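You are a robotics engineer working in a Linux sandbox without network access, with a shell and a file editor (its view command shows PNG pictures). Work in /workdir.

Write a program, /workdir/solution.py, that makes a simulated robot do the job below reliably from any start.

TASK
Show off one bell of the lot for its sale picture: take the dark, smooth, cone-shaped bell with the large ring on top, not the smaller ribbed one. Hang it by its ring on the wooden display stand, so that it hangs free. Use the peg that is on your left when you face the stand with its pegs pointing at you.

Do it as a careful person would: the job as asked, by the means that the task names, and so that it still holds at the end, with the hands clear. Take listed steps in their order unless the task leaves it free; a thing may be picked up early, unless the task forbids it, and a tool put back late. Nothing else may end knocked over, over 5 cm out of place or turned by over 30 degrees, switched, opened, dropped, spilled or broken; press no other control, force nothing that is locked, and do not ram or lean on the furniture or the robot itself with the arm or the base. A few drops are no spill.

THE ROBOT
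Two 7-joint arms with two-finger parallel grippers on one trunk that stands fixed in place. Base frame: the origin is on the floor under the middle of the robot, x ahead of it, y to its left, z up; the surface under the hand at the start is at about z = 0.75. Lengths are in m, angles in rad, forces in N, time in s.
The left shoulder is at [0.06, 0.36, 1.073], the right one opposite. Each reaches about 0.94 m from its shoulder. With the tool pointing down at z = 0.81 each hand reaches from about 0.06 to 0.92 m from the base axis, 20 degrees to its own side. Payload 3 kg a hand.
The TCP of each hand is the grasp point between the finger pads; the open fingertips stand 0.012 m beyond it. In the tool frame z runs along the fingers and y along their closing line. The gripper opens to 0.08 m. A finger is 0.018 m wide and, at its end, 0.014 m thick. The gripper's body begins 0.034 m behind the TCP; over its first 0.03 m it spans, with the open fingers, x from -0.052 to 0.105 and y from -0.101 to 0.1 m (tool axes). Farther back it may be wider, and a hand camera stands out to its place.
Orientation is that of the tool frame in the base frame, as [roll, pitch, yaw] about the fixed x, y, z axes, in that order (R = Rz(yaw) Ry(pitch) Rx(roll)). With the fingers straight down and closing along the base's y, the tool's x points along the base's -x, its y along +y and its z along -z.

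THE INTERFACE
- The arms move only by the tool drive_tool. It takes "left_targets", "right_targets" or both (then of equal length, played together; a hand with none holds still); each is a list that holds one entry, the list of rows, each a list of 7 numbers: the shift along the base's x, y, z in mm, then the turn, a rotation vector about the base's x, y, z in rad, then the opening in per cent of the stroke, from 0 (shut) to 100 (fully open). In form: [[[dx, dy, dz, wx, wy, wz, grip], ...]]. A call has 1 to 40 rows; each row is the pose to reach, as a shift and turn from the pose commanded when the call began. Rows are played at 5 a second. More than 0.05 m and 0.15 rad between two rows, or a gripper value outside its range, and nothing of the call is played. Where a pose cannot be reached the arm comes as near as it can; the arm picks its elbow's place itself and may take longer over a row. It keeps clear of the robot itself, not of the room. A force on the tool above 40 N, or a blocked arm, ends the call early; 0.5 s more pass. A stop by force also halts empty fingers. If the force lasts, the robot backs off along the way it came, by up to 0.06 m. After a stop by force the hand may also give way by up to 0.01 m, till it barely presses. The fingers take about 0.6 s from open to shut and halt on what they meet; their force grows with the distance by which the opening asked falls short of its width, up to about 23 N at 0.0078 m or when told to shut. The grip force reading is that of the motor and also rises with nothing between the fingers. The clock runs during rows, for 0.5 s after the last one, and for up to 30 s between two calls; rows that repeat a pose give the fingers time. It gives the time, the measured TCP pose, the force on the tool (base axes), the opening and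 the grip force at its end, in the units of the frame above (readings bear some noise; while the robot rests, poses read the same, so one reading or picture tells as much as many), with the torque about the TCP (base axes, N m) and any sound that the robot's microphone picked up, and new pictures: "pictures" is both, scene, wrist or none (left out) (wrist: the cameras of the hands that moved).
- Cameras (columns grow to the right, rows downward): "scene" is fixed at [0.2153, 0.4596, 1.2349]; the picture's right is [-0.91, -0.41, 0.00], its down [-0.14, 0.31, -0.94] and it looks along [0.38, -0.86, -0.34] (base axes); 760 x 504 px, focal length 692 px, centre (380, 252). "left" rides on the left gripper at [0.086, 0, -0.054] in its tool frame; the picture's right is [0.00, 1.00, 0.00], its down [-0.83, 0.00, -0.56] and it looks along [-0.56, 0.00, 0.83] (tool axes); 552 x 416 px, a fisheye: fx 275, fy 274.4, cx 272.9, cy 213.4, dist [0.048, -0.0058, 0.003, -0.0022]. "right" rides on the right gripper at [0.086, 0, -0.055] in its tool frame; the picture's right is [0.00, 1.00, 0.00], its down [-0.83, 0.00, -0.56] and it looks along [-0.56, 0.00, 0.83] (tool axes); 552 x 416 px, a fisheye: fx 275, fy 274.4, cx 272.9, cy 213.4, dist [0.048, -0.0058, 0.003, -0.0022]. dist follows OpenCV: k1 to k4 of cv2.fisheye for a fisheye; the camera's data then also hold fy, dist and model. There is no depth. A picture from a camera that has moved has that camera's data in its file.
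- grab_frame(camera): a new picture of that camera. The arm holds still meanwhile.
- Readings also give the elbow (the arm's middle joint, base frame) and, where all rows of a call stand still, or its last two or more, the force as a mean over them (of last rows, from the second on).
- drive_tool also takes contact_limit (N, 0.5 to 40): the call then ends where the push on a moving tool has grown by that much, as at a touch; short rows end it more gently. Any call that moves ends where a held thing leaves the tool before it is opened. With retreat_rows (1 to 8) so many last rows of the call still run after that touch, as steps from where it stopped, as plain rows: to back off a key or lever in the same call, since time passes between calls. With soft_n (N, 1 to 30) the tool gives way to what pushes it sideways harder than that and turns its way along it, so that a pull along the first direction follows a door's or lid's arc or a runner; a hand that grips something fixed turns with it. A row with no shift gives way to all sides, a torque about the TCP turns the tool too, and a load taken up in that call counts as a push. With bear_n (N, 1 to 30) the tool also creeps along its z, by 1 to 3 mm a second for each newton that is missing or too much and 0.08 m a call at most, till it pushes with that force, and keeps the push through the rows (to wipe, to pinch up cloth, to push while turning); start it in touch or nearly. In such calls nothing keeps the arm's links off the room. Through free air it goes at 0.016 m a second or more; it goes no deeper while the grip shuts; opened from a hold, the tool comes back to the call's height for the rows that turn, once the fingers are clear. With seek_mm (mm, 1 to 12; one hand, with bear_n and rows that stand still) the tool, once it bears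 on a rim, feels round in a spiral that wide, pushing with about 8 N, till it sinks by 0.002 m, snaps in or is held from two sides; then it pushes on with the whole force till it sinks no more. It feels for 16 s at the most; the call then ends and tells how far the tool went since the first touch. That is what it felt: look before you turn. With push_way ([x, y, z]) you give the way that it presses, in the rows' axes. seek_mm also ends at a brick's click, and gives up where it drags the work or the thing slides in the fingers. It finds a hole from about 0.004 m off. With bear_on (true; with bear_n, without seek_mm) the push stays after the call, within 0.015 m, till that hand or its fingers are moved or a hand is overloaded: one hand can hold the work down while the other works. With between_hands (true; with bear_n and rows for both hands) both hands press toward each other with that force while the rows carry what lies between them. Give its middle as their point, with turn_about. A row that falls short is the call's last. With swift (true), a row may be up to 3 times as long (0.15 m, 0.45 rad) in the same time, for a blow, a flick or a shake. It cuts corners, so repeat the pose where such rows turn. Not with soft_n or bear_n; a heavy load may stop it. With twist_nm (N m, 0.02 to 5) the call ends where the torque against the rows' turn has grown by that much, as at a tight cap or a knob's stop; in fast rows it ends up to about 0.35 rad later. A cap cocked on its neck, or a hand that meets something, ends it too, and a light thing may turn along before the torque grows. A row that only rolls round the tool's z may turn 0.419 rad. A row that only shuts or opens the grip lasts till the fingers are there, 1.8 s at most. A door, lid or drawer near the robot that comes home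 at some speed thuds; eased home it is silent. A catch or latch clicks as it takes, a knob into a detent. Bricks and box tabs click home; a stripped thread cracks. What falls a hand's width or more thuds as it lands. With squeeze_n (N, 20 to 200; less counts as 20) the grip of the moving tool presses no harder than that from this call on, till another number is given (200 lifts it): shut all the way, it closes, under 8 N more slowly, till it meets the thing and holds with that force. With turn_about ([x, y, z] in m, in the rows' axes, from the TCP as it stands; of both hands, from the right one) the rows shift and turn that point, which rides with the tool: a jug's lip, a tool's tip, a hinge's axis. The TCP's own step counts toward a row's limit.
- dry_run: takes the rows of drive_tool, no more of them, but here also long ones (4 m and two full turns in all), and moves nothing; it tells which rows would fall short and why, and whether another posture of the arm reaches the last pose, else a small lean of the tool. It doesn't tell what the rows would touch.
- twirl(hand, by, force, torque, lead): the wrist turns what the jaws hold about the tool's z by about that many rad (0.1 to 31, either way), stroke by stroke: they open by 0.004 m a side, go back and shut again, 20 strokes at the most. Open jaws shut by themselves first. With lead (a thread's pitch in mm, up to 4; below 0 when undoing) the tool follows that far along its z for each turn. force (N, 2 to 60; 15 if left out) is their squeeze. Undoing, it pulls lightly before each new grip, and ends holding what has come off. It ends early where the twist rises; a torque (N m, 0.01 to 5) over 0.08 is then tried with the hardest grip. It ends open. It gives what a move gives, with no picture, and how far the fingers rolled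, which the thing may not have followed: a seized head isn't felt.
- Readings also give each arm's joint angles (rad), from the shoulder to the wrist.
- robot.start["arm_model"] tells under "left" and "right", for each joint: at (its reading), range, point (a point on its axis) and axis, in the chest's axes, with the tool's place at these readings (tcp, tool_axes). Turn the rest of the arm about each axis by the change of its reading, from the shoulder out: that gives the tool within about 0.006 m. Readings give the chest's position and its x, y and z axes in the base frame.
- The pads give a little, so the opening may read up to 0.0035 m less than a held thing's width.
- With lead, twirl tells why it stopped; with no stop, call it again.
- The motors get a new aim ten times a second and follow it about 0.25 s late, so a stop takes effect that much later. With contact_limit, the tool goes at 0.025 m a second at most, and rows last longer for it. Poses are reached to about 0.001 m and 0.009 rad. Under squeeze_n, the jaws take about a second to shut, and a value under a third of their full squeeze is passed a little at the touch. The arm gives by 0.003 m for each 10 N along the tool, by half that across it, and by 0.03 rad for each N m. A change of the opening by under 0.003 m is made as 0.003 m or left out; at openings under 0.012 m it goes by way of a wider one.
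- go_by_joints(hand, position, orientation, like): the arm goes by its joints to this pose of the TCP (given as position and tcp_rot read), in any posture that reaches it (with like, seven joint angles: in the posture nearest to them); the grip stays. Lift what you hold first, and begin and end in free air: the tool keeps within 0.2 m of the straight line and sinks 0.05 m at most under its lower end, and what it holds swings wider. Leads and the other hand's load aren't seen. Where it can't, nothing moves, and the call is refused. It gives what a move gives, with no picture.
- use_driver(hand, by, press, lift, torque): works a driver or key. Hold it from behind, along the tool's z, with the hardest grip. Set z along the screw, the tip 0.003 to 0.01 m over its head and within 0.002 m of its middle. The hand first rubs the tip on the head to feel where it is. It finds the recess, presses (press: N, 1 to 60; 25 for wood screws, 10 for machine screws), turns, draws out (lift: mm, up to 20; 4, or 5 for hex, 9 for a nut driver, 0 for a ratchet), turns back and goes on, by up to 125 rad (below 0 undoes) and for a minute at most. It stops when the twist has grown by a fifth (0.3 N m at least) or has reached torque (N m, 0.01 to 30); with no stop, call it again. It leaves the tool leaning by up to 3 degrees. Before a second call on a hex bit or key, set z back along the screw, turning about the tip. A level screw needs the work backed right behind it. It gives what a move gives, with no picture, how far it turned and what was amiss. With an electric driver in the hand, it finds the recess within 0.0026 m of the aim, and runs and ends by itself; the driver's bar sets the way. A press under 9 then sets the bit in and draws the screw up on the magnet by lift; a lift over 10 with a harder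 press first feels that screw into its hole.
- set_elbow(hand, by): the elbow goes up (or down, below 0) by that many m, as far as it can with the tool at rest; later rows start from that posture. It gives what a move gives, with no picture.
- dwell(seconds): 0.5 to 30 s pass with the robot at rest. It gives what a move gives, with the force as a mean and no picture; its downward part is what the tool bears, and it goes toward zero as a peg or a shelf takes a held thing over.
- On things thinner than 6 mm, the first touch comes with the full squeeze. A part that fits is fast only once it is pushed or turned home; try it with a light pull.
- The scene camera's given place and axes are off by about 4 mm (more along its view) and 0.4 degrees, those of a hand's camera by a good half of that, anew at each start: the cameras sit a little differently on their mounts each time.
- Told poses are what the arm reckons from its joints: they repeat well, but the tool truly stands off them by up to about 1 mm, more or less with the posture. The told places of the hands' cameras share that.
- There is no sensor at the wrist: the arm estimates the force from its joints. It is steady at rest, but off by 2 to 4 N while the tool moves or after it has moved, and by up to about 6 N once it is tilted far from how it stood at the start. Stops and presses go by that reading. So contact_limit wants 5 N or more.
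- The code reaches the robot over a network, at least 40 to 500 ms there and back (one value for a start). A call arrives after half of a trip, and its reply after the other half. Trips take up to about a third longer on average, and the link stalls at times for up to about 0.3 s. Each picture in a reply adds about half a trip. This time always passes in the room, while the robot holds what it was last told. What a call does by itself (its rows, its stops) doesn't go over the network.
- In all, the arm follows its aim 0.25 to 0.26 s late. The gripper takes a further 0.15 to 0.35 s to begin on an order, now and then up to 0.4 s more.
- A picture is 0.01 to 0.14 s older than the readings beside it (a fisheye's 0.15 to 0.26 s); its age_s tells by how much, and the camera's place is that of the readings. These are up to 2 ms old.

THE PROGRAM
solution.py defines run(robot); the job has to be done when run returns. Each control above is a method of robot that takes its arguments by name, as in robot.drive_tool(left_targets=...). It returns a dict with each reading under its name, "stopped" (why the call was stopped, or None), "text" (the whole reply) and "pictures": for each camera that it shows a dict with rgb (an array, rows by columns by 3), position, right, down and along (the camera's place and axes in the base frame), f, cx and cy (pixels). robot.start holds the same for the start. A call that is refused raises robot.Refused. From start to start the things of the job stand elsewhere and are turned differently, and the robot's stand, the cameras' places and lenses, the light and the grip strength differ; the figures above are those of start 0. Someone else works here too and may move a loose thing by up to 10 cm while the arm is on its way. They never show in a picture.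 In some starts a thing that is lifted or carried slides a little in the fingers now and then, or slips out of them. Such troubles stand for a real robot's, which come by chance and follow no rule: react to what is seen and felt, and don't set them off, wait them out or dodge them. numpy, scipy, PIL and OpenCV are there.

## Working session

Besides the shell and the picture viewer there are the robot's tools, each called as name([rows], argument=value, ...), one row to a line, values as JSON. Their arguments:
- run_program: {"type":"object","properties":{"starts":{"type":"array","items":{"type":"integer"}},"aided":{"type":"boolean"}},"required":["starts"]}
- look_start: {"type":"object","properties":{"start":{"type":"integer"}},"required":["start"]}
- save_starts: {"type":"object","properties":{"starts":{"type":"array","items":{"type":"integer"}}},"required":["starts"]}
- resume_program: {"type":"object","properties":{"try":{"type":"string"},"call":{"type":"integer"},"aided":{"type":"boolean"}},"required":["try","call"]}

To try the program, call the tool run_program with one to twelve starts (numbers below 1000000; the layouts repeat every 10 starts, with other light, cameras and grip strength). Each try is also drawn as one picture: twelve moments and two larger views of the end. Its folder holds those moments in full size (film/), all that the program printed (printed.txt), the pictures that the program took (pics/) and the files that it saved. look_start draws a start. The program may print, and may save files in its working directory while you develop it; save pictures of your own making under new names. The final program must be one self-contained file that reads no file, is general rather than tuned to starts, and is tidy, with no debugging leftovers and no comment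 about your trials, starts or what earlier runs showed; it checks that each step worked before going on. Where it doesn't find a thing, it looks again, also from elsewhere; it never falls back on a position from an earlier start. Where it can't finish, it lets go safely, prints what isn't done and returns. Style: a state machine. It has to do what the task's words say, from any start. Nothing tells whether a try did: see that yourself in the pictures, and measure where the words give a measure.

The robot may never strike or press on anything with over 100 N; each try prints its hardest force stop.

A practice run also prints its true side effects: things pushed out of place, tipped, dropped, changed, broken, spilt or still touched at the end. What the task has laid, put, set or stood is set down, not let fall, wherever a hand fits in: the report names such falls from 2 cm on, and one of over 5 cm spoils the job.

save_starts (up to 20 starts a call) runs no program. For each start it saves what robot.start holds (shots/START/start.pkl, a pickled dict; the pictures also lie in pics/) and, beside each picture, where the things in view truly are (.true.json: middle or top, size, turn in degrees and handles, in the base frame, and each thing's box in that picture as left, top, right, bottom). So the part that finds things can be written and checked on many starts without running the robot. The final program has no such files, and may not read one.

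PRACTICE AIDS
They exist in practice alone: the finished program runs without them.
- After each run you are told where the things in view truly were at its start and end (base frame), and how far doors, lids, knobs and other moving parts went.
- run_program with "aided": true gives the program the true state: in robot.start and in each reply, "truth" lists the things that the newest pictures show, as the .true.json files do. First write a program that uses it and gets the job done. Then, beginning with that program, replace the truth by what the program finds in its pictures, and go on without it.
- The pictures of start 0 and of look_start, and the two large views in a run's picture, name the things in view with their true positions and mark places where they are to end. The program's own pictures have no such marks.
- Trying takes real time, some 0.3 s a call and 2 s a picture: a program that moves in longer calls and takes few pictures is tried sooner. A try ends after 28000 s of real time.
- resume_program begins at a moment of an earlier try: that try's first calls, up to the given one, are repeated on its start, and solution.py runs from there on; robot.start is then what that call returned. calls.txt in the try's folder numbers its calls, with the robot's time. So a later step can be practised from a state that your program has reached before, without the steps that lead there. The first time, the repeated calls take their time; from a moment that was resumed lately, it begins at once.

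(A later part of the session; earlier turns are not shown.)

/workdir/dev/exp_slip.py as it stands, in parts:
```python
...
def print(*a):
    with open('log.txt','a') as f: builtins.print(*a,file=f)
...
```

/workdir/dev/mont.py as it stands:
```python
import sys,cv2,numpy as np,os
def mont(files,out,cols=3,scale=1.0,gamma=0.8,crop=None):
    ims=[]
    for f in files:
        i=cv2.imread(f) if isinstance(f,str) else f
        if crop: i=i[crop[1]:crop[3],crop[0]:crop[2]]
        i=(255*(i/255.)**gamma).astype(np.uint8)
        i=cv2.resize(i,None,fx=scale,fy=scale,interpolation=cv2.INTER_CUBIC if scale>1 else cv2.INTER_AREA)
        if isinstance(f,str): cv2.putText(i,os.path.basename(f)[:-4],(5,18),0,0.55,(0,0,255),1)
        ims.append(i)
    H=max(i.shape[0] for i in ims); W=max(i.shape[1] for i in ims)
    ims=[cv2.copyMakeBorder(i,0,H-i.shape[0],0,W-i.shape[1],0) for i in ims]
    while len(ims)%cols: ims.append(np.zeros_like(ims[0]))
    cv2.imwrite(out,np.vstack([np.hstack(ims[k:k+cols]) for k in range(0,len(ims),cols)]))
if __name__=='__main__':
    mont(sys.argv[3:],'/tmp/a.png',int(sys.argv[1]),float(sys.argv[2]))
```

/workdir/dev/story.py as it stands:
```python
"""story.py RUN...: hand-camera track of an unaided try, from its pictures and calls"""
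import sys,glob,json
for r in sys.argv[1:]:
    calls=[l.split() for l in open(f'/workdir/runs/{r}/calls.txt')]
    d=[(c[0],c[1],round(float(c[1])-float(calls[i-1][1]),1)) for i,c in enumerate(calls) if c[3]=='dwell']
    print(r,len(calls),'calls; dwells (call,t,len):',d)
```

View /tmp/a.png

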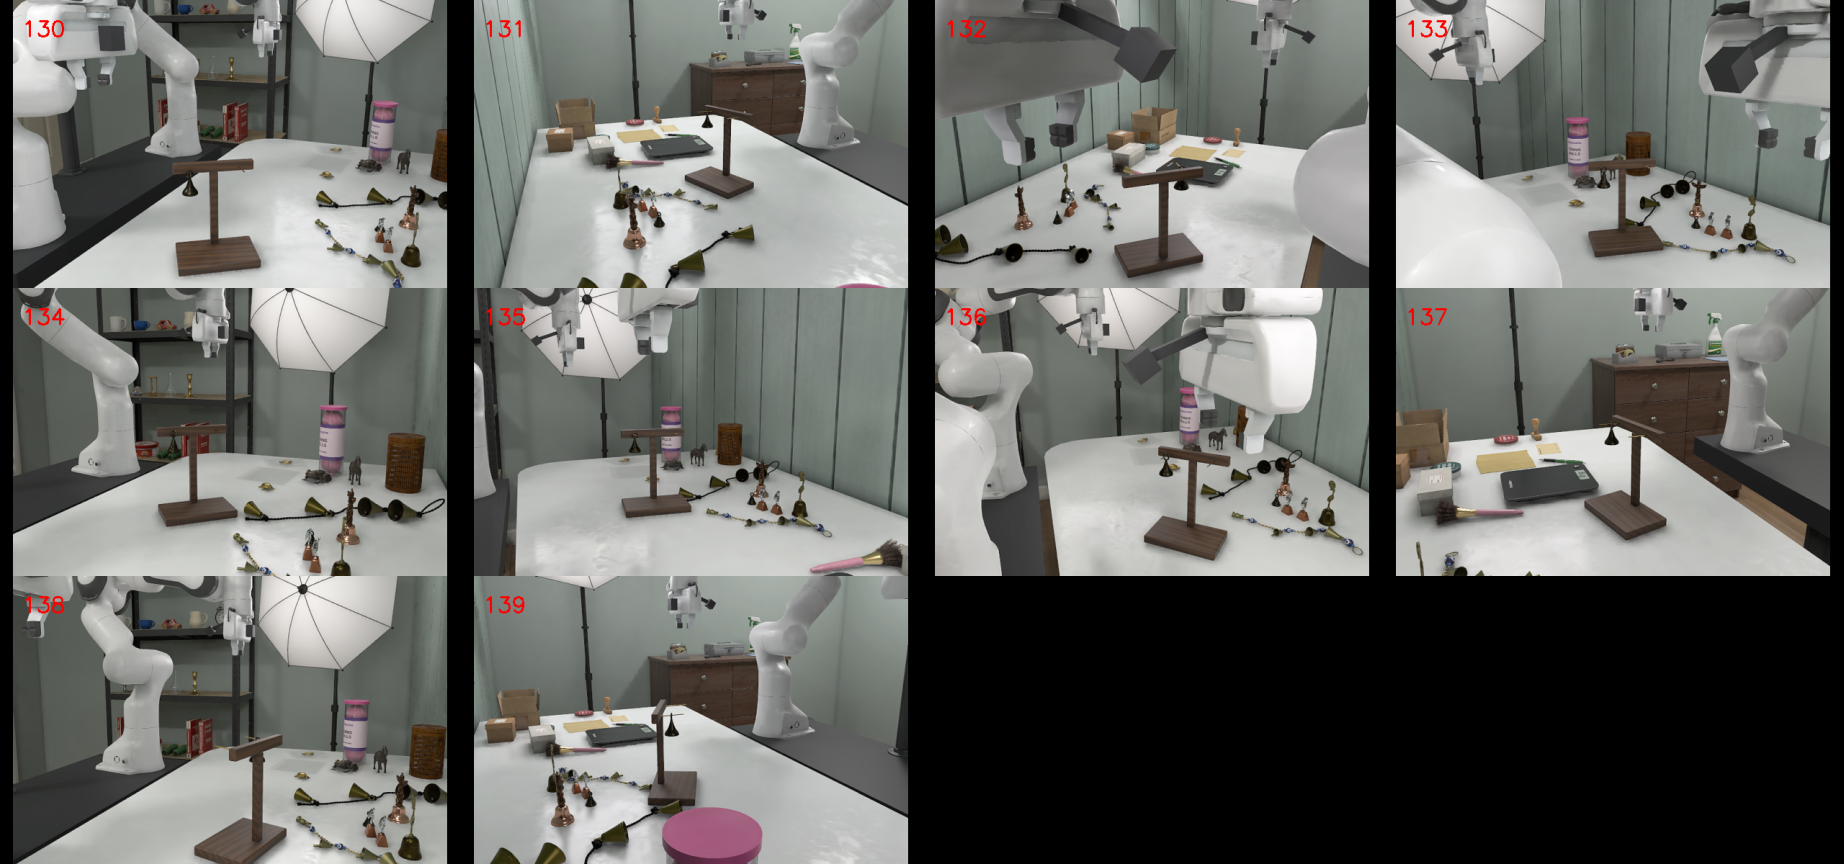

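```bash
cd /workdir && python - <<'E'
import glob,sys,cv2,numpy as np,os
sys.path.insert(0,'/workdir/dev')
from mont import mont
fs=[]
key=lambda f:int(os.path.basename(f).split('_')[0])
for d in sorted(glob.glob('/workdir/runs/045_start*')):
    f=sorted(glob.glob(d+'/pics/*.png'),key=key)[-1]; i=cv2.imread(f)[110:390,130:420].copy(); cv2.putText(i,d[-3:],(5,22),0,.7,(0,0,255),2); fs.append(i)
mont(fs,'/tmp/a.png',5,1.15,0.7)
# 133: pictures around the recoveries
d='/workdir/runs/045_start133'
P=sorted(glob.glob(d+'/pics/*.png'),key=key)[3:]
calls=[l.split() for l in open(d+'/calls.txt')]
G=[int(c[0]) for c in calls if c[3]=='grab_frame']
print(len(P),len(G)); m=dict(zip(G,P))
sel=[]
for n in (46,84):
    b=[k for k in G if k<n][-2:]; a=[k for k in G if k>n][:2]; sel+=b+a
print(sel); mont([m[k] for k in sel],'/tmp/b.png',4,0.75,0.7)
E
sed -n '40,48p;78,86p' runs/045_start133/calls.txt
```

```text
43 43
[40, 42, 50, 53, 80, 82, 87, 90]
40 73.1 s grab_frame
41 76.0 s drive_tool
42 76.0 s grab_frame
43 91.7 s drive_tool
44 96.3 s drive_tool
45 98.3 s drive_tool
46 99.9 s dwell
47 101.9 s drive_tool
48 102.8 s set_elbow
78 166.3 s grab_frame
79 167.7 s drive_tool
80 167.7 s grab_frame
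81 170.6 s drive_tool
82 170.7 s grab_frame
83 184.3 s drive_tool
84 185.9 s dwell
85 188.1 s drive_tool
86 190.1 s drive_tool
```

View /tmp/a.png

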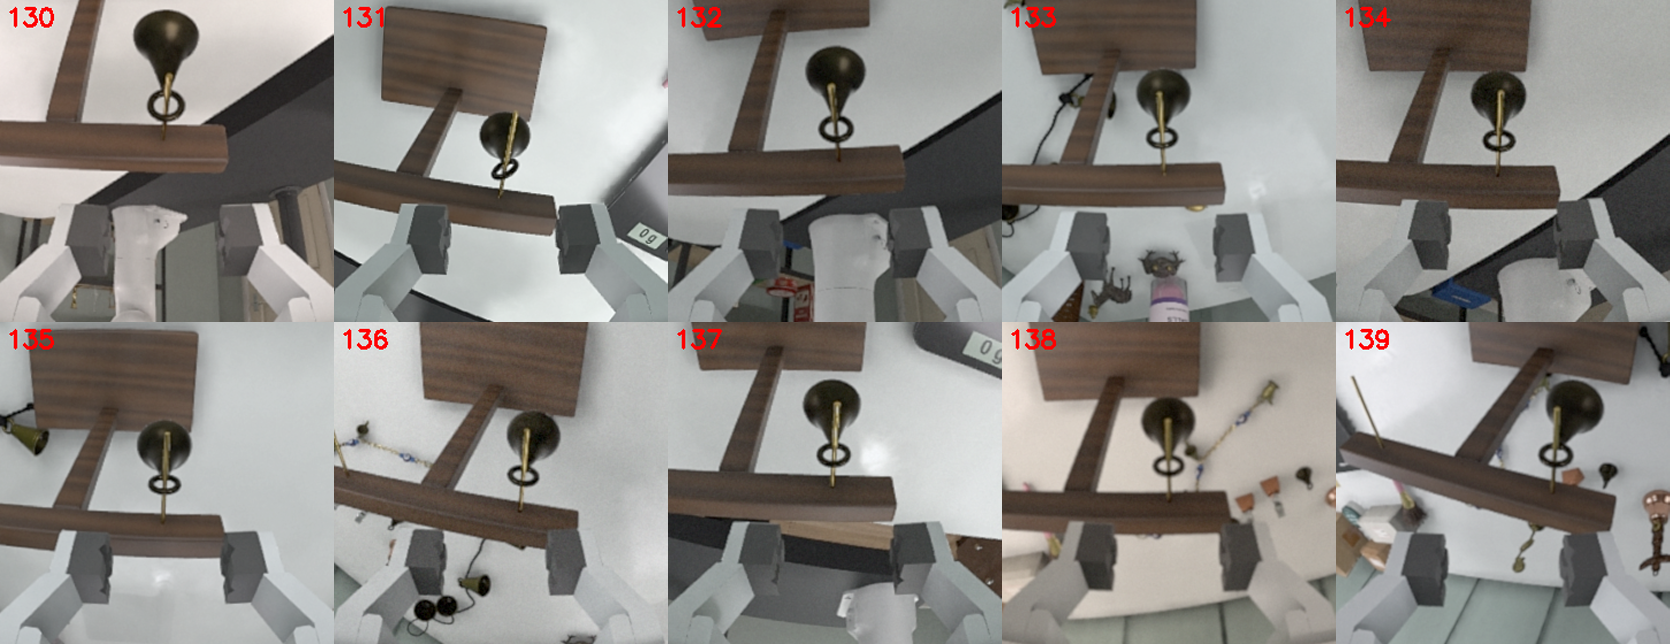

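View /tmp/b.png

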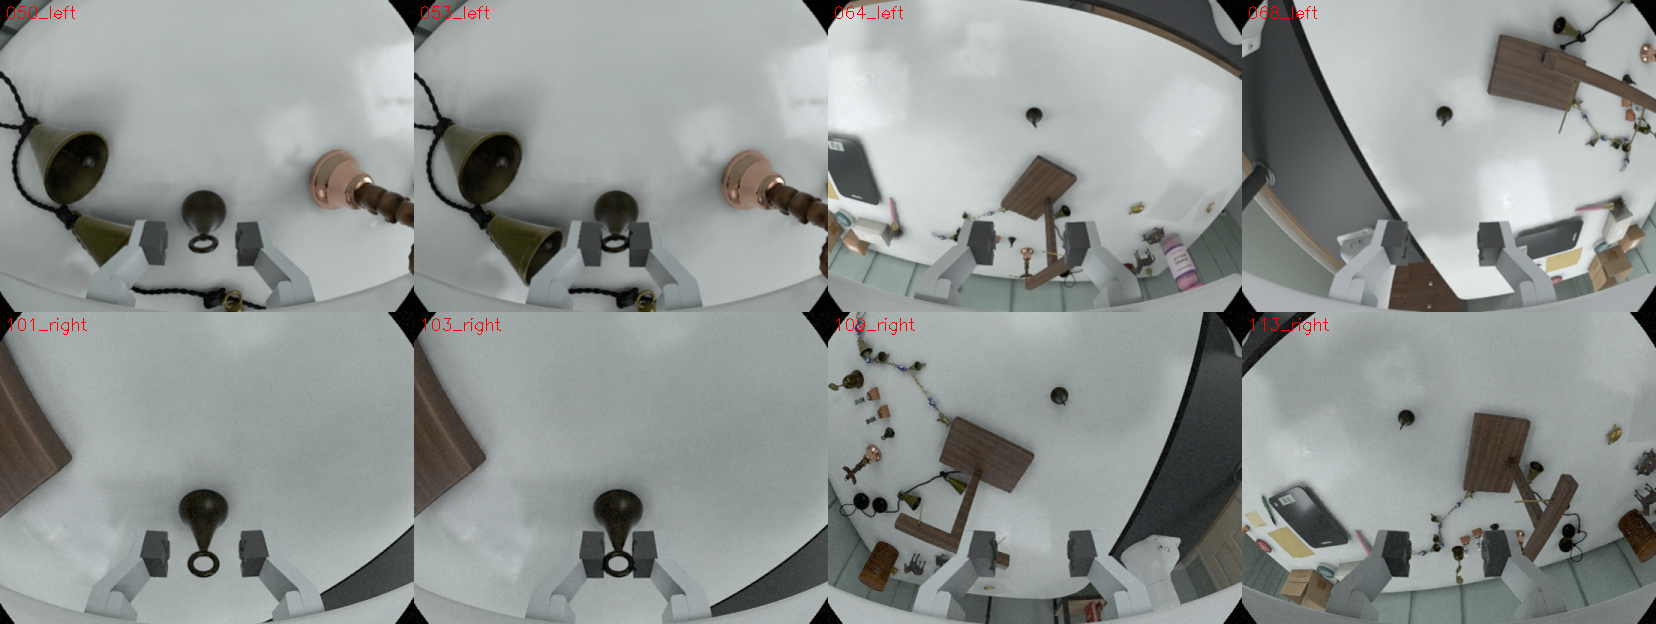

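run_program(starts=[140,141,142,143,144,145,146,147,148,149])

```text
start 140: the program ran to its end; ended at 136 s after 59 calls; force stops 0; side effects: none; picture: runs/046_start140/film.png
truly, at the start (base frame, m): ring top bell middle [0.756, -0.051, 0.774], turned 89.0 degrees; left peg of the display stand top [0.464, -0.335, 0.939], turned 34.0 degrees; display stand middle [0.505, -0.306, 0.849], turned 34.0 degrees; tiny string bell middle [0.663, 0.055, 0.761], turned to 0.1 degrees (shut 0.0, open 360.0); postal scale tare button middle [0.544, -0.585, 0.769], slid to -0.0 (shut 0.0, open 0.002); tiny chain bell middle [0.675, -0.083, 0.756], turned to 0.0 degrees (shut 0.0, open 360.0); mini cow bell clip jaw middle [0.804, -0.099, 0.793], turned to -0.0 degrees (shut 0.0, open 32.0); mini cow bell clip middle [0.809, -0.098, 0.787], turned to -0.6 degrees (shut -55.0, open 55.0); small string bell middle [0.79, 0.115, 0.764], turned to -3.0 degrees (shut 0.0, open 360.0); totem pole bell middle [0.867, -0.001, 0.802], turned -69.0 degrees; ribbed bell middle [0.805, -0.053, 0.766], turned -42.0 degrees; mini cow bell clip jaw middle [0.822, -0.136, 0.793], turned to -0.0 degrees (shut 0.0, open 32.0); postal scale middle [0.63, -0.53, 0.759], turned -90.0 degrees; mini cow bell clip middle [0.827, -0.135, 0.787], turned to -0.6 degrees (shut -55.0, open 55.0); mini cow bell middle [0.807, -0.099, 0.762], turned -81.0 degrees; small chain bell middle [0.726, -0.181, 0.756], turned to -0.2 degrees (shut 0.0, open 360.0)
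truly, at the end (base frame, m): ring top bell middle [0.463, -0.333, 0.921], turned 35.0 degrees; left peg of the display stand top [0.464, -0.335, 0.939], turned 34.0 degrees; display stand middle [0.505, -0.306, 0.849], turned 34.0 degrees; postal scale tare button middle [0.544, -0.585, 0.769], slid to -0.0 (shut 0.0, open 0.002); large poly bag middle [0.612, 0.394, 0.752]; ball can lid middle [0.779, 0.485, 0.957], turned -55.0 degrees
truly, parts that move: tiny string bell turns from 0 (shut) to 360 (open) degrees: 0.1 at the start, 0.1 to 0.1 on the way, 0.1 at the end; postal scale tare button slides from 0 (shut) to 2 (open) mm: -0 at the start, -0 to -0 on the way, -0 at the end; tiny chain bell turns from 0 (shut) to 360 (open) degrees: 0 at the start, 0 to 0 on the way, 0 at the end; mini cow bell clip jaw turns from 0 (shut) to 32 (open) degrees: -0 at the start, -0 to -0 on the way, -0 at the end; mini cow bell clip turns from -55 (shut) to 55 (open) degrees: -0.6 at the start, -0.6 to -0.6 on the way, -0.6 at the end; small string bell turns from 0 (shut) to 360 (open) degrees: -3 at the start, -3 to -3 on the way, -3 at the end; mini cow bell clip jaw turns from 0 (shut) to 32 (open) degrees: -0 at the start, -0 to -0 on the way, -0 at the end; mini cow bell clip turns from -55 (shut) to 55 (open) degrees: -0.6 at the start, -0.6 to -0.6 on the way, -0.6 at the end
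The bell hangs by its ring on the left peg.

start 141: the program ran to its end; ended at 1038 s after 429 calls; force stops 0; side effects: none; picture: runs/046_start141/film.png
truly, at the start (base frame, m): ring top bell middle [0.902, 0.158, 0.774], turned 83.0 degrees; left peg of the display stand top [0.578, -0.152, 0.939], turned 114.0 degrees; display stand middle [0.556, -0.107, 0.849], turned 114.0 degrees; tiny string bell middle [0.613, 0.154, 0.761], turned to 0.1 degrees (shut 0.0, open 360.0); tiny string bell clapper middle [0.6, 0.161, 0.755], turned to 0.1 degrees (shut -26.0, open 26.0); brass turtle middle [0.583, 0.361, 0.757], turned -50.0 degrees; postal scale middle [0.58, -0.43, 0.759], turned -90.0 degrees; small string bell clapper middle [0.728, 0.221, 0.756], turned to -5.7 degrees (shut -28.0, open 28.0); small string bell middle [0.74, 0.215, 0.764], turned to -3.0 degrees (shut 0.0, open 360.0); postal scale tare button middle [0.494, -0.485, 0.769], slid to -0.0 (shut 0.0, open 0.002); small chain bell clapper middle [0.663, -0.084, 0.753], turned to 0.0 degrees (shut -26.0, open 26.0); small chain bell middle [0.676, -0.081, 0.756], turned to -0.2 degrees (shut 0.0, open 360.0); tiny chain bell middle [0.625, 0.017, 0.756], turned to 0.0 degrees (shut 0.0, open 360.0); large poly bag middle [0.563, 0.494, 0.752]; ball can lid middle [0.729, 0.585, 0.957], turned -55.0 degrees; medium chain bell clapper middle [0.736, -0.105, 0.754], turned to 0.0 degrees (shut -25.0, open 25.0)
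truly, at the end (base frame, m): ring top bell middle [0.988, 0.166, 0.774], turned 80.0 degrees; left peg of the display stand top [0.578, -0.152, 0.939], turned 114.0 degrees
truly, parts that move: tiny string bell turns from 0 (shut) to 360 (open) degrees: 0.1 at the start, 0.1 to 0.1 on the way, 0.1 at the end; tiny string bell clapper turns from -26 (shut) to 26 (open) degrees: 0.1 at the start, 0.1 to 0.1 on the way, 0.1 at the end; small string bell clapper turns from -28 (shut) to 28 (open) degrees: -5.7 at the start, -5.7 to -5.7 on the way, -5.7 at the end; small string bell turns from 0 (shut) to 360 (open) degrees: -3 at the start, -3 to -3 on the way, -3 at the end; postal scale tare button slides from 0 (shut) to 2 (open) mm: -0 at the start, -0 to -0 on the way, -0 at the end; small chain bell clapper turns from -26 (shut) to 26 (open) degrees: 0 at the start, 0 to 0 on the way, 0 at the end; small chain bell turns from 0 (shut) to 360 (open) degrees: -0.2 at the start, -0.2 to -0.2 on the way, -0.2 at the end; tiny chain bell turns from 0 (shut) to 360 (open) degrees: 0 at the start, 0 to 0 on the way, 0 at the end
Not done: the bell does not hang on the left peg, because the bell with the large ring was not found.

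start 142: the program ran to its end; ended at 128 s after 51 calls; force stops 0; side effects: none; picture: runs/046_start142/film.png
truly, at the start (base frame, m): ring top bell middle [0.743, 0.054, 0.774], turned 94.0 degrees; left peg of the display stand top [0.434, -0.011, 0.939], turned 47.0 degrees; brass turtle middle [0.583, 0.311, 0.757], turned -50.0 degrees; display stand middle [0.467, 0.027, 0.849], turned 47.0 degrees; tiny string bell middle [0.613, 0.104, 0.761], turned to 0.1 degrees (shut 0.0, open 360.0); small chain bell clapper middle [0.663, -0.134, 0.753], turned to 0.0 degrees (shut -26.0, open 26.0); small chain bell middle [0.676, -0.131, 0.756], turned to -0.2 degrees (shut 0.0, open 360.0); small string bell middle [0.74, 0.165, 0.764], turned to -3.0 degrees (shut 0.0, open 360.0); medium chain bell clapper middle [0.736, -0.155, 0.754], turned to 0.0 degrees (shut -25.0, open 25.0); medium chain bell middle [0.75, -0.153, 0.757], turned to -1.3 degrees (shut 0.0, open 360.0); large poly bag middle [0.563, 0.444, 0.752]; mini cow bell clip jaw middle [0.772, -0.086, 0.793], turned to -0.0 degrees (shut 0.0, open 32.0); large chain bell middle [0.783, -0.176, 0.759], turned to 0.3 degrees (shut 0.0, open 360.0); bead chain middle [0.792, -0.227, 0.758], turned -90.0 degrees; makeup brush middle [0.74, -0.37, 0.766], turned -10.0 degrees; mini cow bell clip middle [0.777, -0.085, 0.787], turned to -0.6 degrees (shut -55.0, open 55.0)
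truly, at the end (base frame, m): ring top bell middle [0.433, -0.009, 0.922], turned -131.0 degrees; left peg of the display stand top [0.434, -0.011, 0.939], turned 47.0 degrees; postal scale tare button middle [0.494, -0.535, 0.769], slid to -0.0 (shut 0.0, open 0.002); ball can lid middle [0.729, 0.535, 0.957], turned -55.0 degrees; large poly bag middle [0.563, 0.444, 0.752]; postal scale middle [0.58, -0.48, 0.759], turned -90.0 degrees; tennis ball middle [0.73, 0.533, 0.918], turned -90.0 degrees; pen middle [0.515, -0.625, 0.755], turned -30.0 degrees; brass turtle middle [0.583, 0.311, 0.757], turned -50.0 degrees
truly, parts that move: tiny string bell turns from 0 (shut) to 360 (open) degrees: 0.1 at the start, 0.1 to 0.1 on the way, 0.1 at the end; small chain bell clapper turns from -26 (shut) to 26 (open) degrees: 0 at the start, 0 to 0 on the way, 0 at the end; small chain bell turns from 0 (shut) to 360 (open) degrees: -0.2 at the start, -0.2 to -0.2 on the way, -0.2 at the end; small string bell turns from 0 (shut) to 360 (open) degrees: -3 at the start, -3 to -3 on the way, -3 at the end; medium chain bell clapper turns from -25 (shut) to 25 (open) degrees: 0 at the start, 0 to 0 on the way, 0 at the end; medium chain bell turns from 0 (shut) to 360 (open) degrees: -1.3 at the start, -1.3 to -1.3 on the way, -1.3 at the end; mini cow bell clip jaw turns from 0 (shut) to 32 (open) degrees: -0 at the start, -0 to -0 on the way, -0 at the end; large chain bell turns from 0 (shut) to 360 (open) degrees: 0.3 at the start, 0.3 to 0.3 on the way, 0.3 at the end
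The bell hangs by its ring on the left peg.

start 143: the program ran to its end; ended at 127 s after 55 calls; force stops 0; side effects: none; picture: runs/046_start143/film.png
truly, at the start (base frame, m): ring top bell middle [0.843, 0.142, 0.774], turned 69.0 degrees; left peg of the display stand top [0.504, 0.054, 0.939], turned -24.0 degrees; small chain bell middle [0.676, -0.131, 0.756], turned to -0.2 degrees (shut 0.0, open 360.0); mini cow bell clip jaw middle [0.772, -0.086, 0.793], turned to -0.0 degrees (shut 0.0, open 32.0); mini cow bell clip jaw middle [0.754, -0.049, 0.793], turned to -0.0 degrees (shut 0.0, open 32.0); tiny chain bell middle [0.625, -0.033, 0.756], turned to 0.0 degrees (shut 0.0, open 360.0); brass turtle middle [0.583, 0.311, 0.757], turned -50.0 degrees; mini cow bell clip middle [0.777, -0.085, 0.787], turned to -0.6 degrees (shut -55.0, open 55.0); medium chain bell middle [0.75, -0.153, 0.757], turned to -1.3 degrees (shut 0.0, open 360.0); display stand middle [0.55, 0.035, 0.849], turned -24.0 degrees; mini cow bell clip middle [0.759, -0.048, 0.787], turned to -0.6 degrees (shut -55.0, open 55.0); tiny string bell clapper middle [0.6, 0.111, 0.755], turned to 0.1 degrees (shut -26.0, open 26.0); tiny string bell middle [0.613, 0.105, 0.761], turned to 0.1 degrees (shut 0.0, open 360.0); large chain bell middle [0.783, -0.176, 0.759], turned to 0.3 degrees (shut 0.0, open 360.0); mini cow bell middle [0.775, -0.085, 0.762], turned -83.0 degrees; mini cow bell middle [0.757, -0.049, 0.762], turned -81.0 degrees
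truly, at the end (base frame, m): ring top bell middle [0.505, 0.057, 0.921], turned -20.0 degrees; left peg of the display stand top [0.504, 0.054, 0.939], turned -24.0 degrees; large poly bag middle [0.562, 0.444, 0.752]; brass turtle middle [0.583, 0.311, 0.757], turned -50.0 degrees
truly, parts that move: small chain bell turns from 0 (shut) to 360 (open) degrees: -0.2 at the start, -0.2 to -0.2 on the way, -0.2 at the end; mini cow bell clip jaw turns from 0 (shut) to 32 (open) degrees: -0 at the start, -0 to -0 on the way, -0 at the end; mini cow bell clip jaw turns from 0 (shut) to 32 (open) degrees: -0 at the start, -0 to -0 on the way, -0 at the end; tiny chain bell turns from 0 (shut) to 360 (open) degrees: 0 at the start, 0 to 0 on the way, 0 at the end; mini cow bell clip turns from -55 (shut) to 55 (open) degrees: -0.6 at the start, -0.6 to -0.6 on the way, -0.6 at the end; medium chain bell turns from 0 (shut) to 360 (open) degrees: -1.3 at the start, -1.3 to -1.3 on the way, -1.3 at the end; mini cow bell clip turns from -55 (shut) to 55 (open) degrees: -0.6 at the start, -0.6 to -0.6 on the way, -0.6 at the end; tiny string bell clapper turns from -26 (shut) to 26 (open) degrees: 0.1 at the start, 0.1 to 0.1 on the way, 0.1 at the end
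The bell hangs by its ring on the left peg.

start 144: the program ran to its end; ended at 212 s after 93 calls; force stops 0; side effects: none; picture: runs/046_start144/film.png
truly, at the start (base frame, m): ring top bell middle [0.895, 0.129, 0.774], turned -90.0 degrees; left peg of the display stand top [0.45, 0.034, 0.939], turned 41.0 degrees; small chain bell middle [0.676, -0.131, 0.756], turned to -0.2 degrees (shut 0.0, open 360.0); makeup brush middle [0.74, -0.37, 0.766], turned -10.0 degrees; medium chain bell middle [0.75, -0.153, 0.757], turned to -1.3 degrees (shut 0.0, open 360.0); bead chain middle [0.792, -0.227, 0.758], turned -90.0 degrees; large chain bell middle [0.783, -0.176, 0.759], turned to 0.3 degrees (shut 0.0, open 360.0); postal scale middle [0.58, -0.48, 0.759], turned -90.0 degrees; mini cow bell clip jaw middle [0.772, -0.086, 0.793], turned to -0.0 degrees (shut 0.0, open 32.0); ball can lid middle [0.729, 0.535, 0.957], turned -55.0 degrees; mini cow bell clip middle [0.777, -0.085, 0.787], turned to -0.6 degrees (shut -55.0, open 55.0); mini cow bell clip jaw middle [0.754, -0.049, 0.793], turned to -0.0 degrees (shut 0.0, open 32.0); brass turtle middle [0.583, 0.311, 0.757], turned -50.0 degrees; flower handle bell middle [0.819, -0.118, 0.804], turned -86.0 degrees; mini cow bell clip middle [0.759, -0.048, 0.787], turned to -0.6 degrees (shut -55.0, open 55.0); tiny string bell middle [0.613, 0.104, 0.761], turned to 0.1 degrees (shut 0.0, open 360.0)
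truly, at the end (base frame, m): ring top bell middle [0.448, 0.036, 0.921], turned 38.0 degrees; left peg of the display stand top [0.45, 0.034, 0.939], turned 41.0 degrees; postal scale tare button middle [0.494, -0.535, 0.769], slid to -0.0 (shut 0.0, open 0.002); ball can lid middle [0.729, 0.535, 0.957], turned -55.0 degrees; large poly bag middle [0.563, 0.444, 0.752]; postal scale middle [0.58, -0.48, 0.759], turned -90.0 degrees; tennis ball middle [0.73, 0.533, 0.918], turned -90.0 degrees; pen middle [0.515, -0.625, 0.755], turned -30.0 degrees; brass turtle middle [0.583, 0.311, 0.757], turned -50.0 degrees
truly, parts that move: small chain bell turns from 0 (shut) to 360 (open) degrees: -0.2 at the start, -0.2 to -0.2 on the way, -0.2 at the end; medium chain bell turns from 0 (shut) to 360 (open) degrees: -1.3 at the start, -1.3 to -1.3 on the way, -1.3 at the end; large chain bell turns from 0 (shut) to 360 (open) degrees: 0.3 at the start, 0.3 to 0.3 on the way, 0.3 at the end; mini cow bell clip jaw turns from 0 (shut) to 32 (open) degrees: -0 at the start, -0 to -0 on the way, -0 at the end; mini cow bell clip turns from -55 (shut) to 55 (open) degrees: -0.6 at the start, -0.6 to -0.6 on the way, -0.6 at the end; mini cow bell clip jaw turns from 0 (shut) to 32 (open) degrees: -0 at the start, -0 to -0 on the way, -0 at the end; mini cow bell clip turns from -55 (shut) to 55 (open) degrees: -0.6 at the start, -0.6 to -0.6 on the way, -0.6 at the end; tiny string bell turns from 0 (shut) to 360 (open) degrees: 0.1 at the start, 0.1 to 0.1 on the way, 0.1 at the end
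The bell hangs by its ring on the left peg.

start 145: the program ran to its end; ended at 128 s after 55 calls; force stops 0; side effects: none; picture: runs/046_start145/film.png
truly, at the start (base frame, m): ring top bell middle [0.867, -0.264, 0.774], turned -130.0 degrees; left peg of the display stand top [0.461, 0.012, 0.939], turned -7.0 degrees; display stand middle [0.511, 0.007, 0.849], turned -7.0 degrees; tiny string bell middle [0.613, 0.055, 0.761], turned to 0.1 degrees (shut 0.0, open 360.0); brass turtle middle [0.583, 0.261, 0.757], turned -50.0 degrees; small string bell middle [0.74, 0.115, 0.764], turned to -3.0 degrees (shut 0.0, open 360.0); small chain bell clapper middle [0.663, -0.184, 0.753], turned to 0.0 degrees (shut -26.0, open 26.0); small chain bell middle [0.676, -0.181, 0.756], turned to -0.2 degrees (shut 0.0, open 360.0); tiny chain bell middle [0.625, -0.083, 0.756], turned to 0.0 degrees (shut 0.0, open 360.0); postal scale middle [0.58, -0.53, 0.759], turned -90.0 degrees; totem pole bell middle [0.817, -0.001, 0.802], turned -69.0 degrees; mini cow bell clip jaw middle [0.754, -0.099, 0.793], turned to -0.0 degrees (shut 0.0, open 32.0); ribbed bell middle [0.755, -0.053, 0.766], turned -42.0 degrees; postal scale tare button middle [0.494, -0.585, 0.769], slid to -0.0 (shut 0.0, open 0.002); mini cow bell clip middle [0.759, -0.098, 0.787], turned to -0.6 degrees (shut -55.0, open 55.0); medium chain bell clapper middle [0.736, -0.205, 0.754], turned to 0.0 degrees (shut -25.0, open 25.0)
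truly, at the end (base frame, m): ring top bell middle [0.461, 0.013, 0.922], turned 173.0 degrees; left peg of the display stand top [0.461, 0.012, 0.939], turned -7.0 degrees; postal scale tare button middle [0.494, -0.585, 0.769], slid to -0.0 (shut 0.0, open 0.002); ball can lid middle [0.729, 0.485, 0.957], turned -55.0 degrees; large poly bag middle [0.562, 0.394, 0.752]; tennis ball middle [0.73, 0.483, 0.918], turned -90.0 degrees; postal scale middle [0.58, -0.53, 0.759], turned -90.0 degrees; brass fish middle [0.569, 0.563, 0.757], turned -70.0 degrees; poly bag with a brass fish middle [0.571, 0.564, 0.755]
truly, parts that move: tiny string bell turns from 0 (shut) to 360 (open) degrees: 0.1 at the start, 0.1 to 0.1 on the way, 0.1 at the end; small string bell turns from 0 (shut) to 360 (open) degrees: -3 at the start, -3 to -3 on the way, -3 at the end; small chain bell clapper turns from -26 (shut) to 26 (open) degrees: 0 at the start, 0 to 0 on the way, 0 at the end; small chain bell turns from 0 (shut) to 360 (open) degrees: -0.2 at the start, -0.2 to -0.2 on the way, -0.2 at the end; tiny chain bell turns from 0 (shut) to 360 (open) degrees: 0 at the start, 0 to 0 on the way, 0 at the end; mini cow bell clip jaw turns from 0 (shut) to 32 (open) degrees: -0 at the start, -0 to -0 on the way, -0 at the end; postal scale tare button slides from 0 (shut) to 2 (open) mm: -0 at the start, -0 to -0 on the way, -0 at the end; mini cow bell clip turns from -55 (shut) to 55 (open) degrees: -0.6 at the start, -0.6 to -0.6 on the way, -0.6 at the end
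The bell hangs by its ring on the left peg.

start 146: the program ran to its end; ended at 318 s after 121 calls; force stops 0; side effects: none; picture: runs/046_start146/film.png
truly, at the start (base frame, m): ring top bell middle [0.77, 0.202, 0.774], turned -93.0 degrees; left peg of the display stand top [0.429, -0.057, 0.939], turned -43.0 degrees; display stand middle [0.467, -0.09, 0.849], turned -43.0 degrees; brass turtle middle [0.583, 0.311, 0.757], turned -50.0 degrees; small chain bell middle [0.676, -0.131, 0.756], turned to -0.2 degrees (shut 0.0, open 360.0); tiny chain bell middle [0.625, -0.033, 0.756], turned to 0.0 degrees (shut 0.0, open 360.0); tiny string bell middle [0.613, 0.104, 0.761], turned to 0.1 degrees (shut 0.0, open 360.0); postal scale middle [0.58, -0.48, 0.759], turned -90.0 degrees; ball can lid middle [0.729, 0.535, 0.957], turned -55.0 degrees; medium chain bell middle [0.75, -0.153, 0.757], turned to -1.3 degrees (shut 0.0, open 360.0); large poly bag middle [0.563, 0.444, 0.752]; mini cow bell clip jaw middle [0.772, -0.086, 0.793], turned to -0.0 degrees (shut 0.0, open 32.0); mini cow bell clip jaw middle [0.754, -0.049, 0.793], turned to -0.0 degrees (shut 0.0, open 32.0); tennis ball middle [0.73, 0.533, 0.918], turned -90.0 degrees; mini cow bell clip middle [0.759, -0.048, 0.787], turned to -0.6 degrees (shut -55.0, open 55.0); postal scale tare button middle [0.494, -0.535, 0.769], slid to -0.0 (shut 0.0, open 0.002)
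truly, at the end (base frame, m): ring top bell middle [0.43, -0.057, 0.922], turned 137.0 degrees; left peg of the display stand top [0.429, -0.057, 0.939], turned -43.0 degrees; large poly bag middle [0.563, 0.444, 0.752]; brass turtle middle [0.583, 0.311, 0.757], turned -50.0 degrees
truly, parts that move: small chain bell turns from 0 (shut) to 360 (open) degrees: -0.2 at the start, -0.2 to -0.2 on the way, -0.2 at the end; tiny chain bell turns from 0 (shut) to 360 (open) degrees: 0 at the start, 0 to 0 on the way, 0 at the end; tiny string bell turns from 0 (shut) to 360 (open) degrees: 0.1 at the start, -0.5 to 0.1 on the way, -0.5 at the end; medium chain bell turns from 0 (shut) to 360 (open) degrees: -1.3 at the start, -1.3 to -1.3 on the way, -1.3 at the end; mini cow bell clip jaw turns from 0 (shut) to 32 (open) degrees: -0 at the start, -0 to -0 on the way, -0 at the end; mini cow bell clip jaw turns from 0 (shut) to 32 (open) degrees: -0 at the start, -0 to -0 on the way, -0 at the end; mini cow bell clip turns from -55 (shut) to 55 (open) degrees: -0.6 at the start, -0.6 to -0.6 on the way, -0.6 at the end; postal scale tare button slides from 0 (shut) to 2 (open) mm: -0 at the start, -0 to -0 on the way, -0 at the end
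The bell hangs by its ring on the left peg.

start 147: the program ran to its end; ended at 100 s after 47 calls; force stops 0; side effects: none; picture: runs/046_start147/film.png
truly, at the start (base frame, m): ring top bell middle [0.843, 0.061, 0.774], turned 98.0 degrees; left peg of the display stand top [0.623, -0.074, 0.939], turned 104.0 degrees; postal scale tare button middle [0.644, -0.285, 0.769], slid to -0.0 (shut 0.0, open 0.002); pen middle [0.665, -0.375, 0.755], turned -30.0 degrees; postal scale middle [0.73, -0.23, 0.759], turned -90.0 degrees; display stand middle [0.609, -0.026, 0.849], turned 104.0 degrees; packing card middle [0.68, -0.51, 0.75], turned -93.0 degrees; tiny chain bell middle [0.775, 0.217, 0.756], turned to 0.0 degrees (shut 0.0, open 360.0); polishing cloth middle [0.818, -0.438, 0.751], its own corners [[0.74, -0.364, 0.751], [0.746, -0.511, 0.753], [0.893, -0.509, 0.753], [0.887, -0.362, 0.751]], 100% lying open; tiny string bell middle [0.763, 0.354, 0.761], turned to 0.1 degrees (shut 0.0, open 360.0)
truly, at the end (base frame, m): ring top bell middle [0.622, -0.074, 0.922], turned 96.0 degrees; left peg of the display stand top [0.623, -0.074, 0.939], turned 104.0 degrees
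truly, parts that move: postal scale tare button slides from 0 (shut) to 2 (open) mm: -0 at the start, -0 to -0 on the way, -0 at the end; tiny chain bell turns from 0 (shut) to 360 (open) degrees: 0 at the start, 0 to 0 on the way, 0 at the end; tiny string bell turns from 0 (shut) to 360 (open) degrees: 0.1 at the start, 0.1 to 0.1 on the way, 0.1 at the end; small chain bell clapper turns from -26 (shut) to 26 (open) degrees: 0 at the start, 0 to 0 on the way, 0 at the end; small chain bell turns from 0 (shut) to 360 (open) degrees: -0.2 at the start, -0.2 to -0.2 on the way, -0.2 at the end; medium chain bell clapper turns from -25 (shut) to 25 (open) degrees: 0 at the start, 0 to 0 on the way, 0 at the end; medium chain bell turns from 0 (shut) to 360 (open) degrees: -1.3 at the start, -1.3 to -1.3 on the way, -1.3 at the end; mini cow bell clip jaw turns from 0 (shut) to 32 (open) degrees: -0 at the start, -0 to -0 on the way, -0 at the end
The bell hangs by its ring on the left peg.

start 148: the program ran to its end; ended at 138 s after 64 calls; force stops 0; side effects: none; picture: runs/046_start148/film.png
truly, at the start (base frame, m): ring top bell middle [0.701, 0.081, 0.774], turned -123.0 degrees; left peg of the display stand top [0.545, -0.069, 0.939], turned -107.0 degrees; tiny string bell middle [0.613, 0.155, 0.761], turned to 0.1 degrees (shut 0.0, open 360.0); small string bell middle [0.74, 0.215, 0.764], turned to -3.0 degrees (shut 0.0, open 360.0); small string bell clapper middle [0.727, 0.222, 0.756], turned to -5.7 degrees (shut -28.0, open 28.0); brass turtle middle [0.583, 0.361, 0.757], turned -50.0 degrees; totem pole bell middle [0.817, 0.099, 0.802], turned -69.0 degrees; tiny chain bell middle [0.625, 0.017, 0.756],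 turned to 0.0 degrees (shut 0.0, open 360.0); mini cow bell clip jaw middle [0.754, 0.001, 0.793], turned to -0.0 degrees (shut 0.0, open 32.0); ribbed bell middle [0.755, 0.047, 0.766], turned -42.0 degrees; mini cow bell clip middle [0.759, 0.002, 0.787], turned to -0.6 degrees (shut -55.0, open 55.0); display stand middle [0.532, -0.117, 0.849], turned -107.0 degrees; medium string bell middle [0.856, 0.258, 0.765], turned to -0.1 degrees (shut 0.0, open 360.0); mini cow bell middle [0.757, 0.001, 0.762], turned -81.0 degrees; mini cow bell clip jaw middle [0.772, -0.036, 0.793], turned to -0.0 degrees (shut 0.0, open 32.0); postal scale middle [0.58, -0.43, 0.759], turned -90.0 degrees
truly, at the end (base frame, m): ring top bell middle [0.547, -0.069, 0.922], turned -110.0 degrees; left peg of the display stand top [0.545, -0.069, 0.939], turned -107.0 degrees; postal scale tare button middle [0.494, -0.485, 0.769], slid to -0.0 (shut 0.0, open 0.002); pen middle [0.515, -0.575, 0.755], turned -30.0 degrees; large poly bag middle [0.562, 0.494, 0.752]; postal scale middle [0.58, -0.43, 0.759], turned -90.0 degrees; brass turtle middle [0.583, 0.361, 0.757], turned -50.0 degrees; tennis ball middle [0.73, 0.583, 0.918], turned -90.0 degrees
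truly, parts that move: tiny string bell turns from 0 (shut) to 360 (open) degrees: 0.1 at the start, 0.1 to 0.1 on the way, 0.1 at the end; small string bell turns from 0 (shut) to 360 (open) degrees: -3 at the start, -3 to -3 on the way, -3 at the end; small string bell clapper turns from -28 (shut) to 28 (open) degrees: -5.7 at the start, -5.7 to -5.7 on the way, -5.7 at the end; tiny chain bell turns from 0 (shut) to 360 (open) degrees: 0 at the start, 0 to 0 on the way, 0 at the end; mini cow bell clip jaw turns from 0 (shut) to 32 (open) degrees: -0 at the start, -0 to -0 on the way, -0 at the end; mini cow bell clip turns from -55 (shut) to 55 (open) degrees: -0.6 at the start, -0.6 to -0.6 on the way, -0.6 at the end; medium string bell turns from 0 (shut) to 360 (open) degrees: -0.1 at the start, -0.1 to -0.1 on the way, -0.1 at the end; mini cow bell clip jaw turns from 0 (shut) to 32 (open) degrees: -0 at the start, -0 to -0 on the way, -0 at the end
The bell hangs by its ring on the left peg.

start 149: the program ran to its end; ended at 117 s after 47 calls; force stops 0; side effects: none; picture: runs/046_start149/film.png
truly, at the start (base frame, m): ring top bell middle [0.784, 0.141, 0.774], turned 107.0 degrees; left peg of the display stand top [0.587, 0.045, 0.939], turned -115.0 degrees; brass turtle middle [0.583, 0.311, 0.757], turned -50.0 degrees; tiny string bell clapper middle [0.6, 0.111, 0.755], turned to 0.1 degrees (shut -26.0, open 26.0); tiny string bell middle [0.613, 0.105, 0.761], turned to 0.1 degrees (shut 0.0, open 360.0); display stand middle [0.567, -0.001, 0.849], turned -115.0 degrees; large poly bag middle [0.562, 0.444, 0.752]; ball can lid middle [0.729, 0.535, 0.957], turned -55.0 degrees; tiny chain bell middle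 [0.625, -0.033, 0.756], turned to 0.0 degrees (shut 0.0, open 360.0); tennis ball middle [0.73, 0.533, 0.918], turned -90.0 degrees; small string bell clapper middle [0.727, 0.172, 0.756], turned to -5.7 degrees (shut -28.0, open 28.0); small string bell middle [0.74, 0.165, 0.764], turned to -2.9 degrees (shut 0.0, open 360.0); small chain bell middle [0.676, -0.131, 0.756], turned to -0.2 degrees (shut 0.0, open 360.0); iron frog figurine middle [0.698, 0.44, 0.767], turned -120.0 degrees; mini cow bell clip jaw middle [0.754, -0.049, 0.793], turned to -0.0 degrees (shut 0.0, open 32.0); mini cow bell clip jaw middle [0.772, -0.086, 0.793], turned to -0.0 degrees (shut 0.0, open 32.0)
truly, at the end (base frame, m): ring top bell middle [0.588, 0.045, 0.922], turned 62.0 degrees; left peg of the display stand top [0.587, 0.045, 0.939], turned -115.0 degrees; postal scale tare button middle [0.494, -0.535, 0.769], slid to -0.0 (shut 0.0, open 0.002); ball can lid middle [0.729, 0.535, 0.957], turned -55.0 degrees; large poly bag middle [0.562, 0.444, 0.752]; postal scale middle [0.58, -0.48, 0.759], turned -90.0 degrees; pen middle [0.515, -0.625, 0.755], turned -30.0 degrees; tennis ball middle [0.73, 0.533, 0.918], turned -90.0 degrees; brass turtle middle [0.583, 0.311, 0.757], turned -50.0 degrees
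truly, parts that move: tiny string bell clapper turns from -26 (shut) to 26 (open) degrees: 0.1 at the start, 0.1 to 0.1 on the way, 0.1 at the end; tiny string bell turns from 0 (shut) to 360 (open) degrees: 0.1 at the start, 0.1 to 0.1 on the way, 0.1 at the end; tiny chain bell turns from 0 (shut) to 360 (open) degrees: 0 at the start, 0 to 0 on the way, 0 at the end; small string bell clapper turns from -28 (shut) to 28 (open) degrees: -5.7 at the start, -5.7 to -5.7 on the way, -5.7 at the end; small string bell turns from 0 (shut) to 360 (open) degrees: -2.9 at the start, -2.9 to -2.4 on the way, -2.4 at the end; small chain bell turns from 0 (shut) to 360 (open) degrees: -0.2 at the start, -0.2 to -0.2 on the way, -0.2 at the end; mini cow bell clip jaw turns from 0 (shut) to 32 (open) degrees: -0 at the start, -0 to -0 on the way, -0 at the end; mini cow bell clip jaw turns from 0 (shut) to 32 (open) degrees: -0 at the start, -0 to -0 on the way, -0 at the end
The bell hangs by its ring on the left peg.
```

```bash
cd /workdir
python dev/story.py $(cd runs; ls -d 046_start*) | cut -c1-160; python - <<'E'
import glob,sys,cv2,numpy as np,os
sys.path.insert(0,'/workdir/dev')
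from mont import mont
key=lambda f:int(os.path.basename(f).split('_')[0])
d='/workdir/runs/046_start141'
P=sorted(glob.glob(d+'/pics/*.png'),key=key)[3:]
calls=[l.split() for l in open(d+'/calls.txt')]
G=[int(c[0]) for c in calls if c[3]=='grab_frame']
print(G[:20])
mont(P[7:15],'/tmp/b.png',4,0.75,0.7)
E
```

```text
046_start140 59 calls; dwells (call,t,len): [('56', '129.5', 2.7)]
046_start141 429 calls; dwells (call,t,len): [('147', '352.5', 1.6), ('166', '393.4', 1.7)]
046_start142 51 calls; dwells (call,t,len): [('47', '116.6', 2.8)]
046_start143 55 calls; dwells (call,t,len): [('53', '123.4', 2.7)]
046_start144 93 calls; dwells (call,t,len): [('89', '201.5', 2.6)]
046_start145 55 calls; dwells (call,t,len): [('53', '124.2', 2.7)]
046_start146 121 calls; dwells (call,t,len): [('40', '101.6', 1.9), ('83', '214.3', 1.8), ('119', '313.5', 2.8)]
046_start147 47 calls; dwells (call,t,len): [('44', '91.8', 2.6)]
046_start148 64 calls; dwells (call,t,len): [('62', '133.4', 2.6)]
046_start149 47 calls; dwells (call,t,len): [('45', '112.7', 2.9)]
[5, 7, 9, 11, 14, 16, 18, 21, 23, 25, 29, 35, 38, 42, 44, 46, 48, 50, 52, 55]
```

View /tmp/b.png

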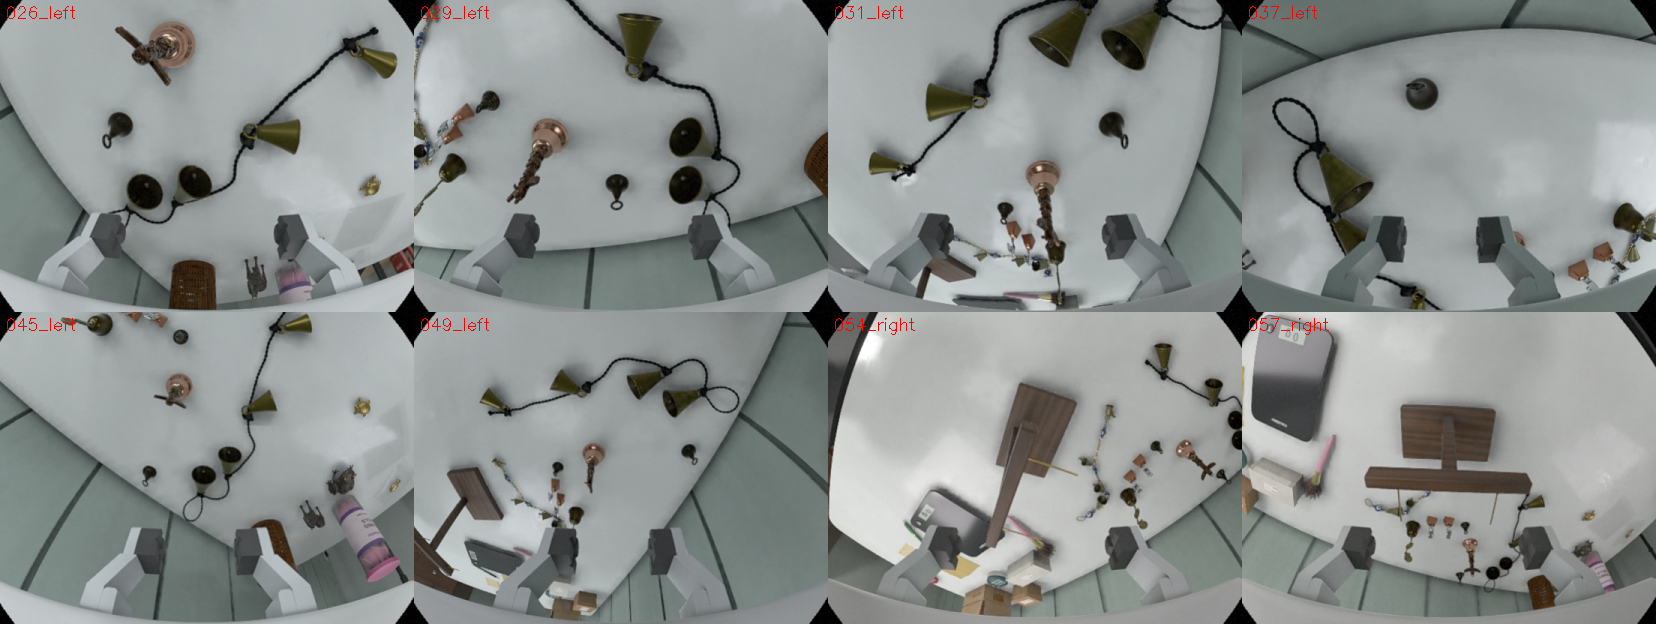

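save_starts(starts=[141])

```text
shots/141: start.pkl, pics/000_scene.true.json, pics/000_right.true.json, pics/000_left.true.json
```

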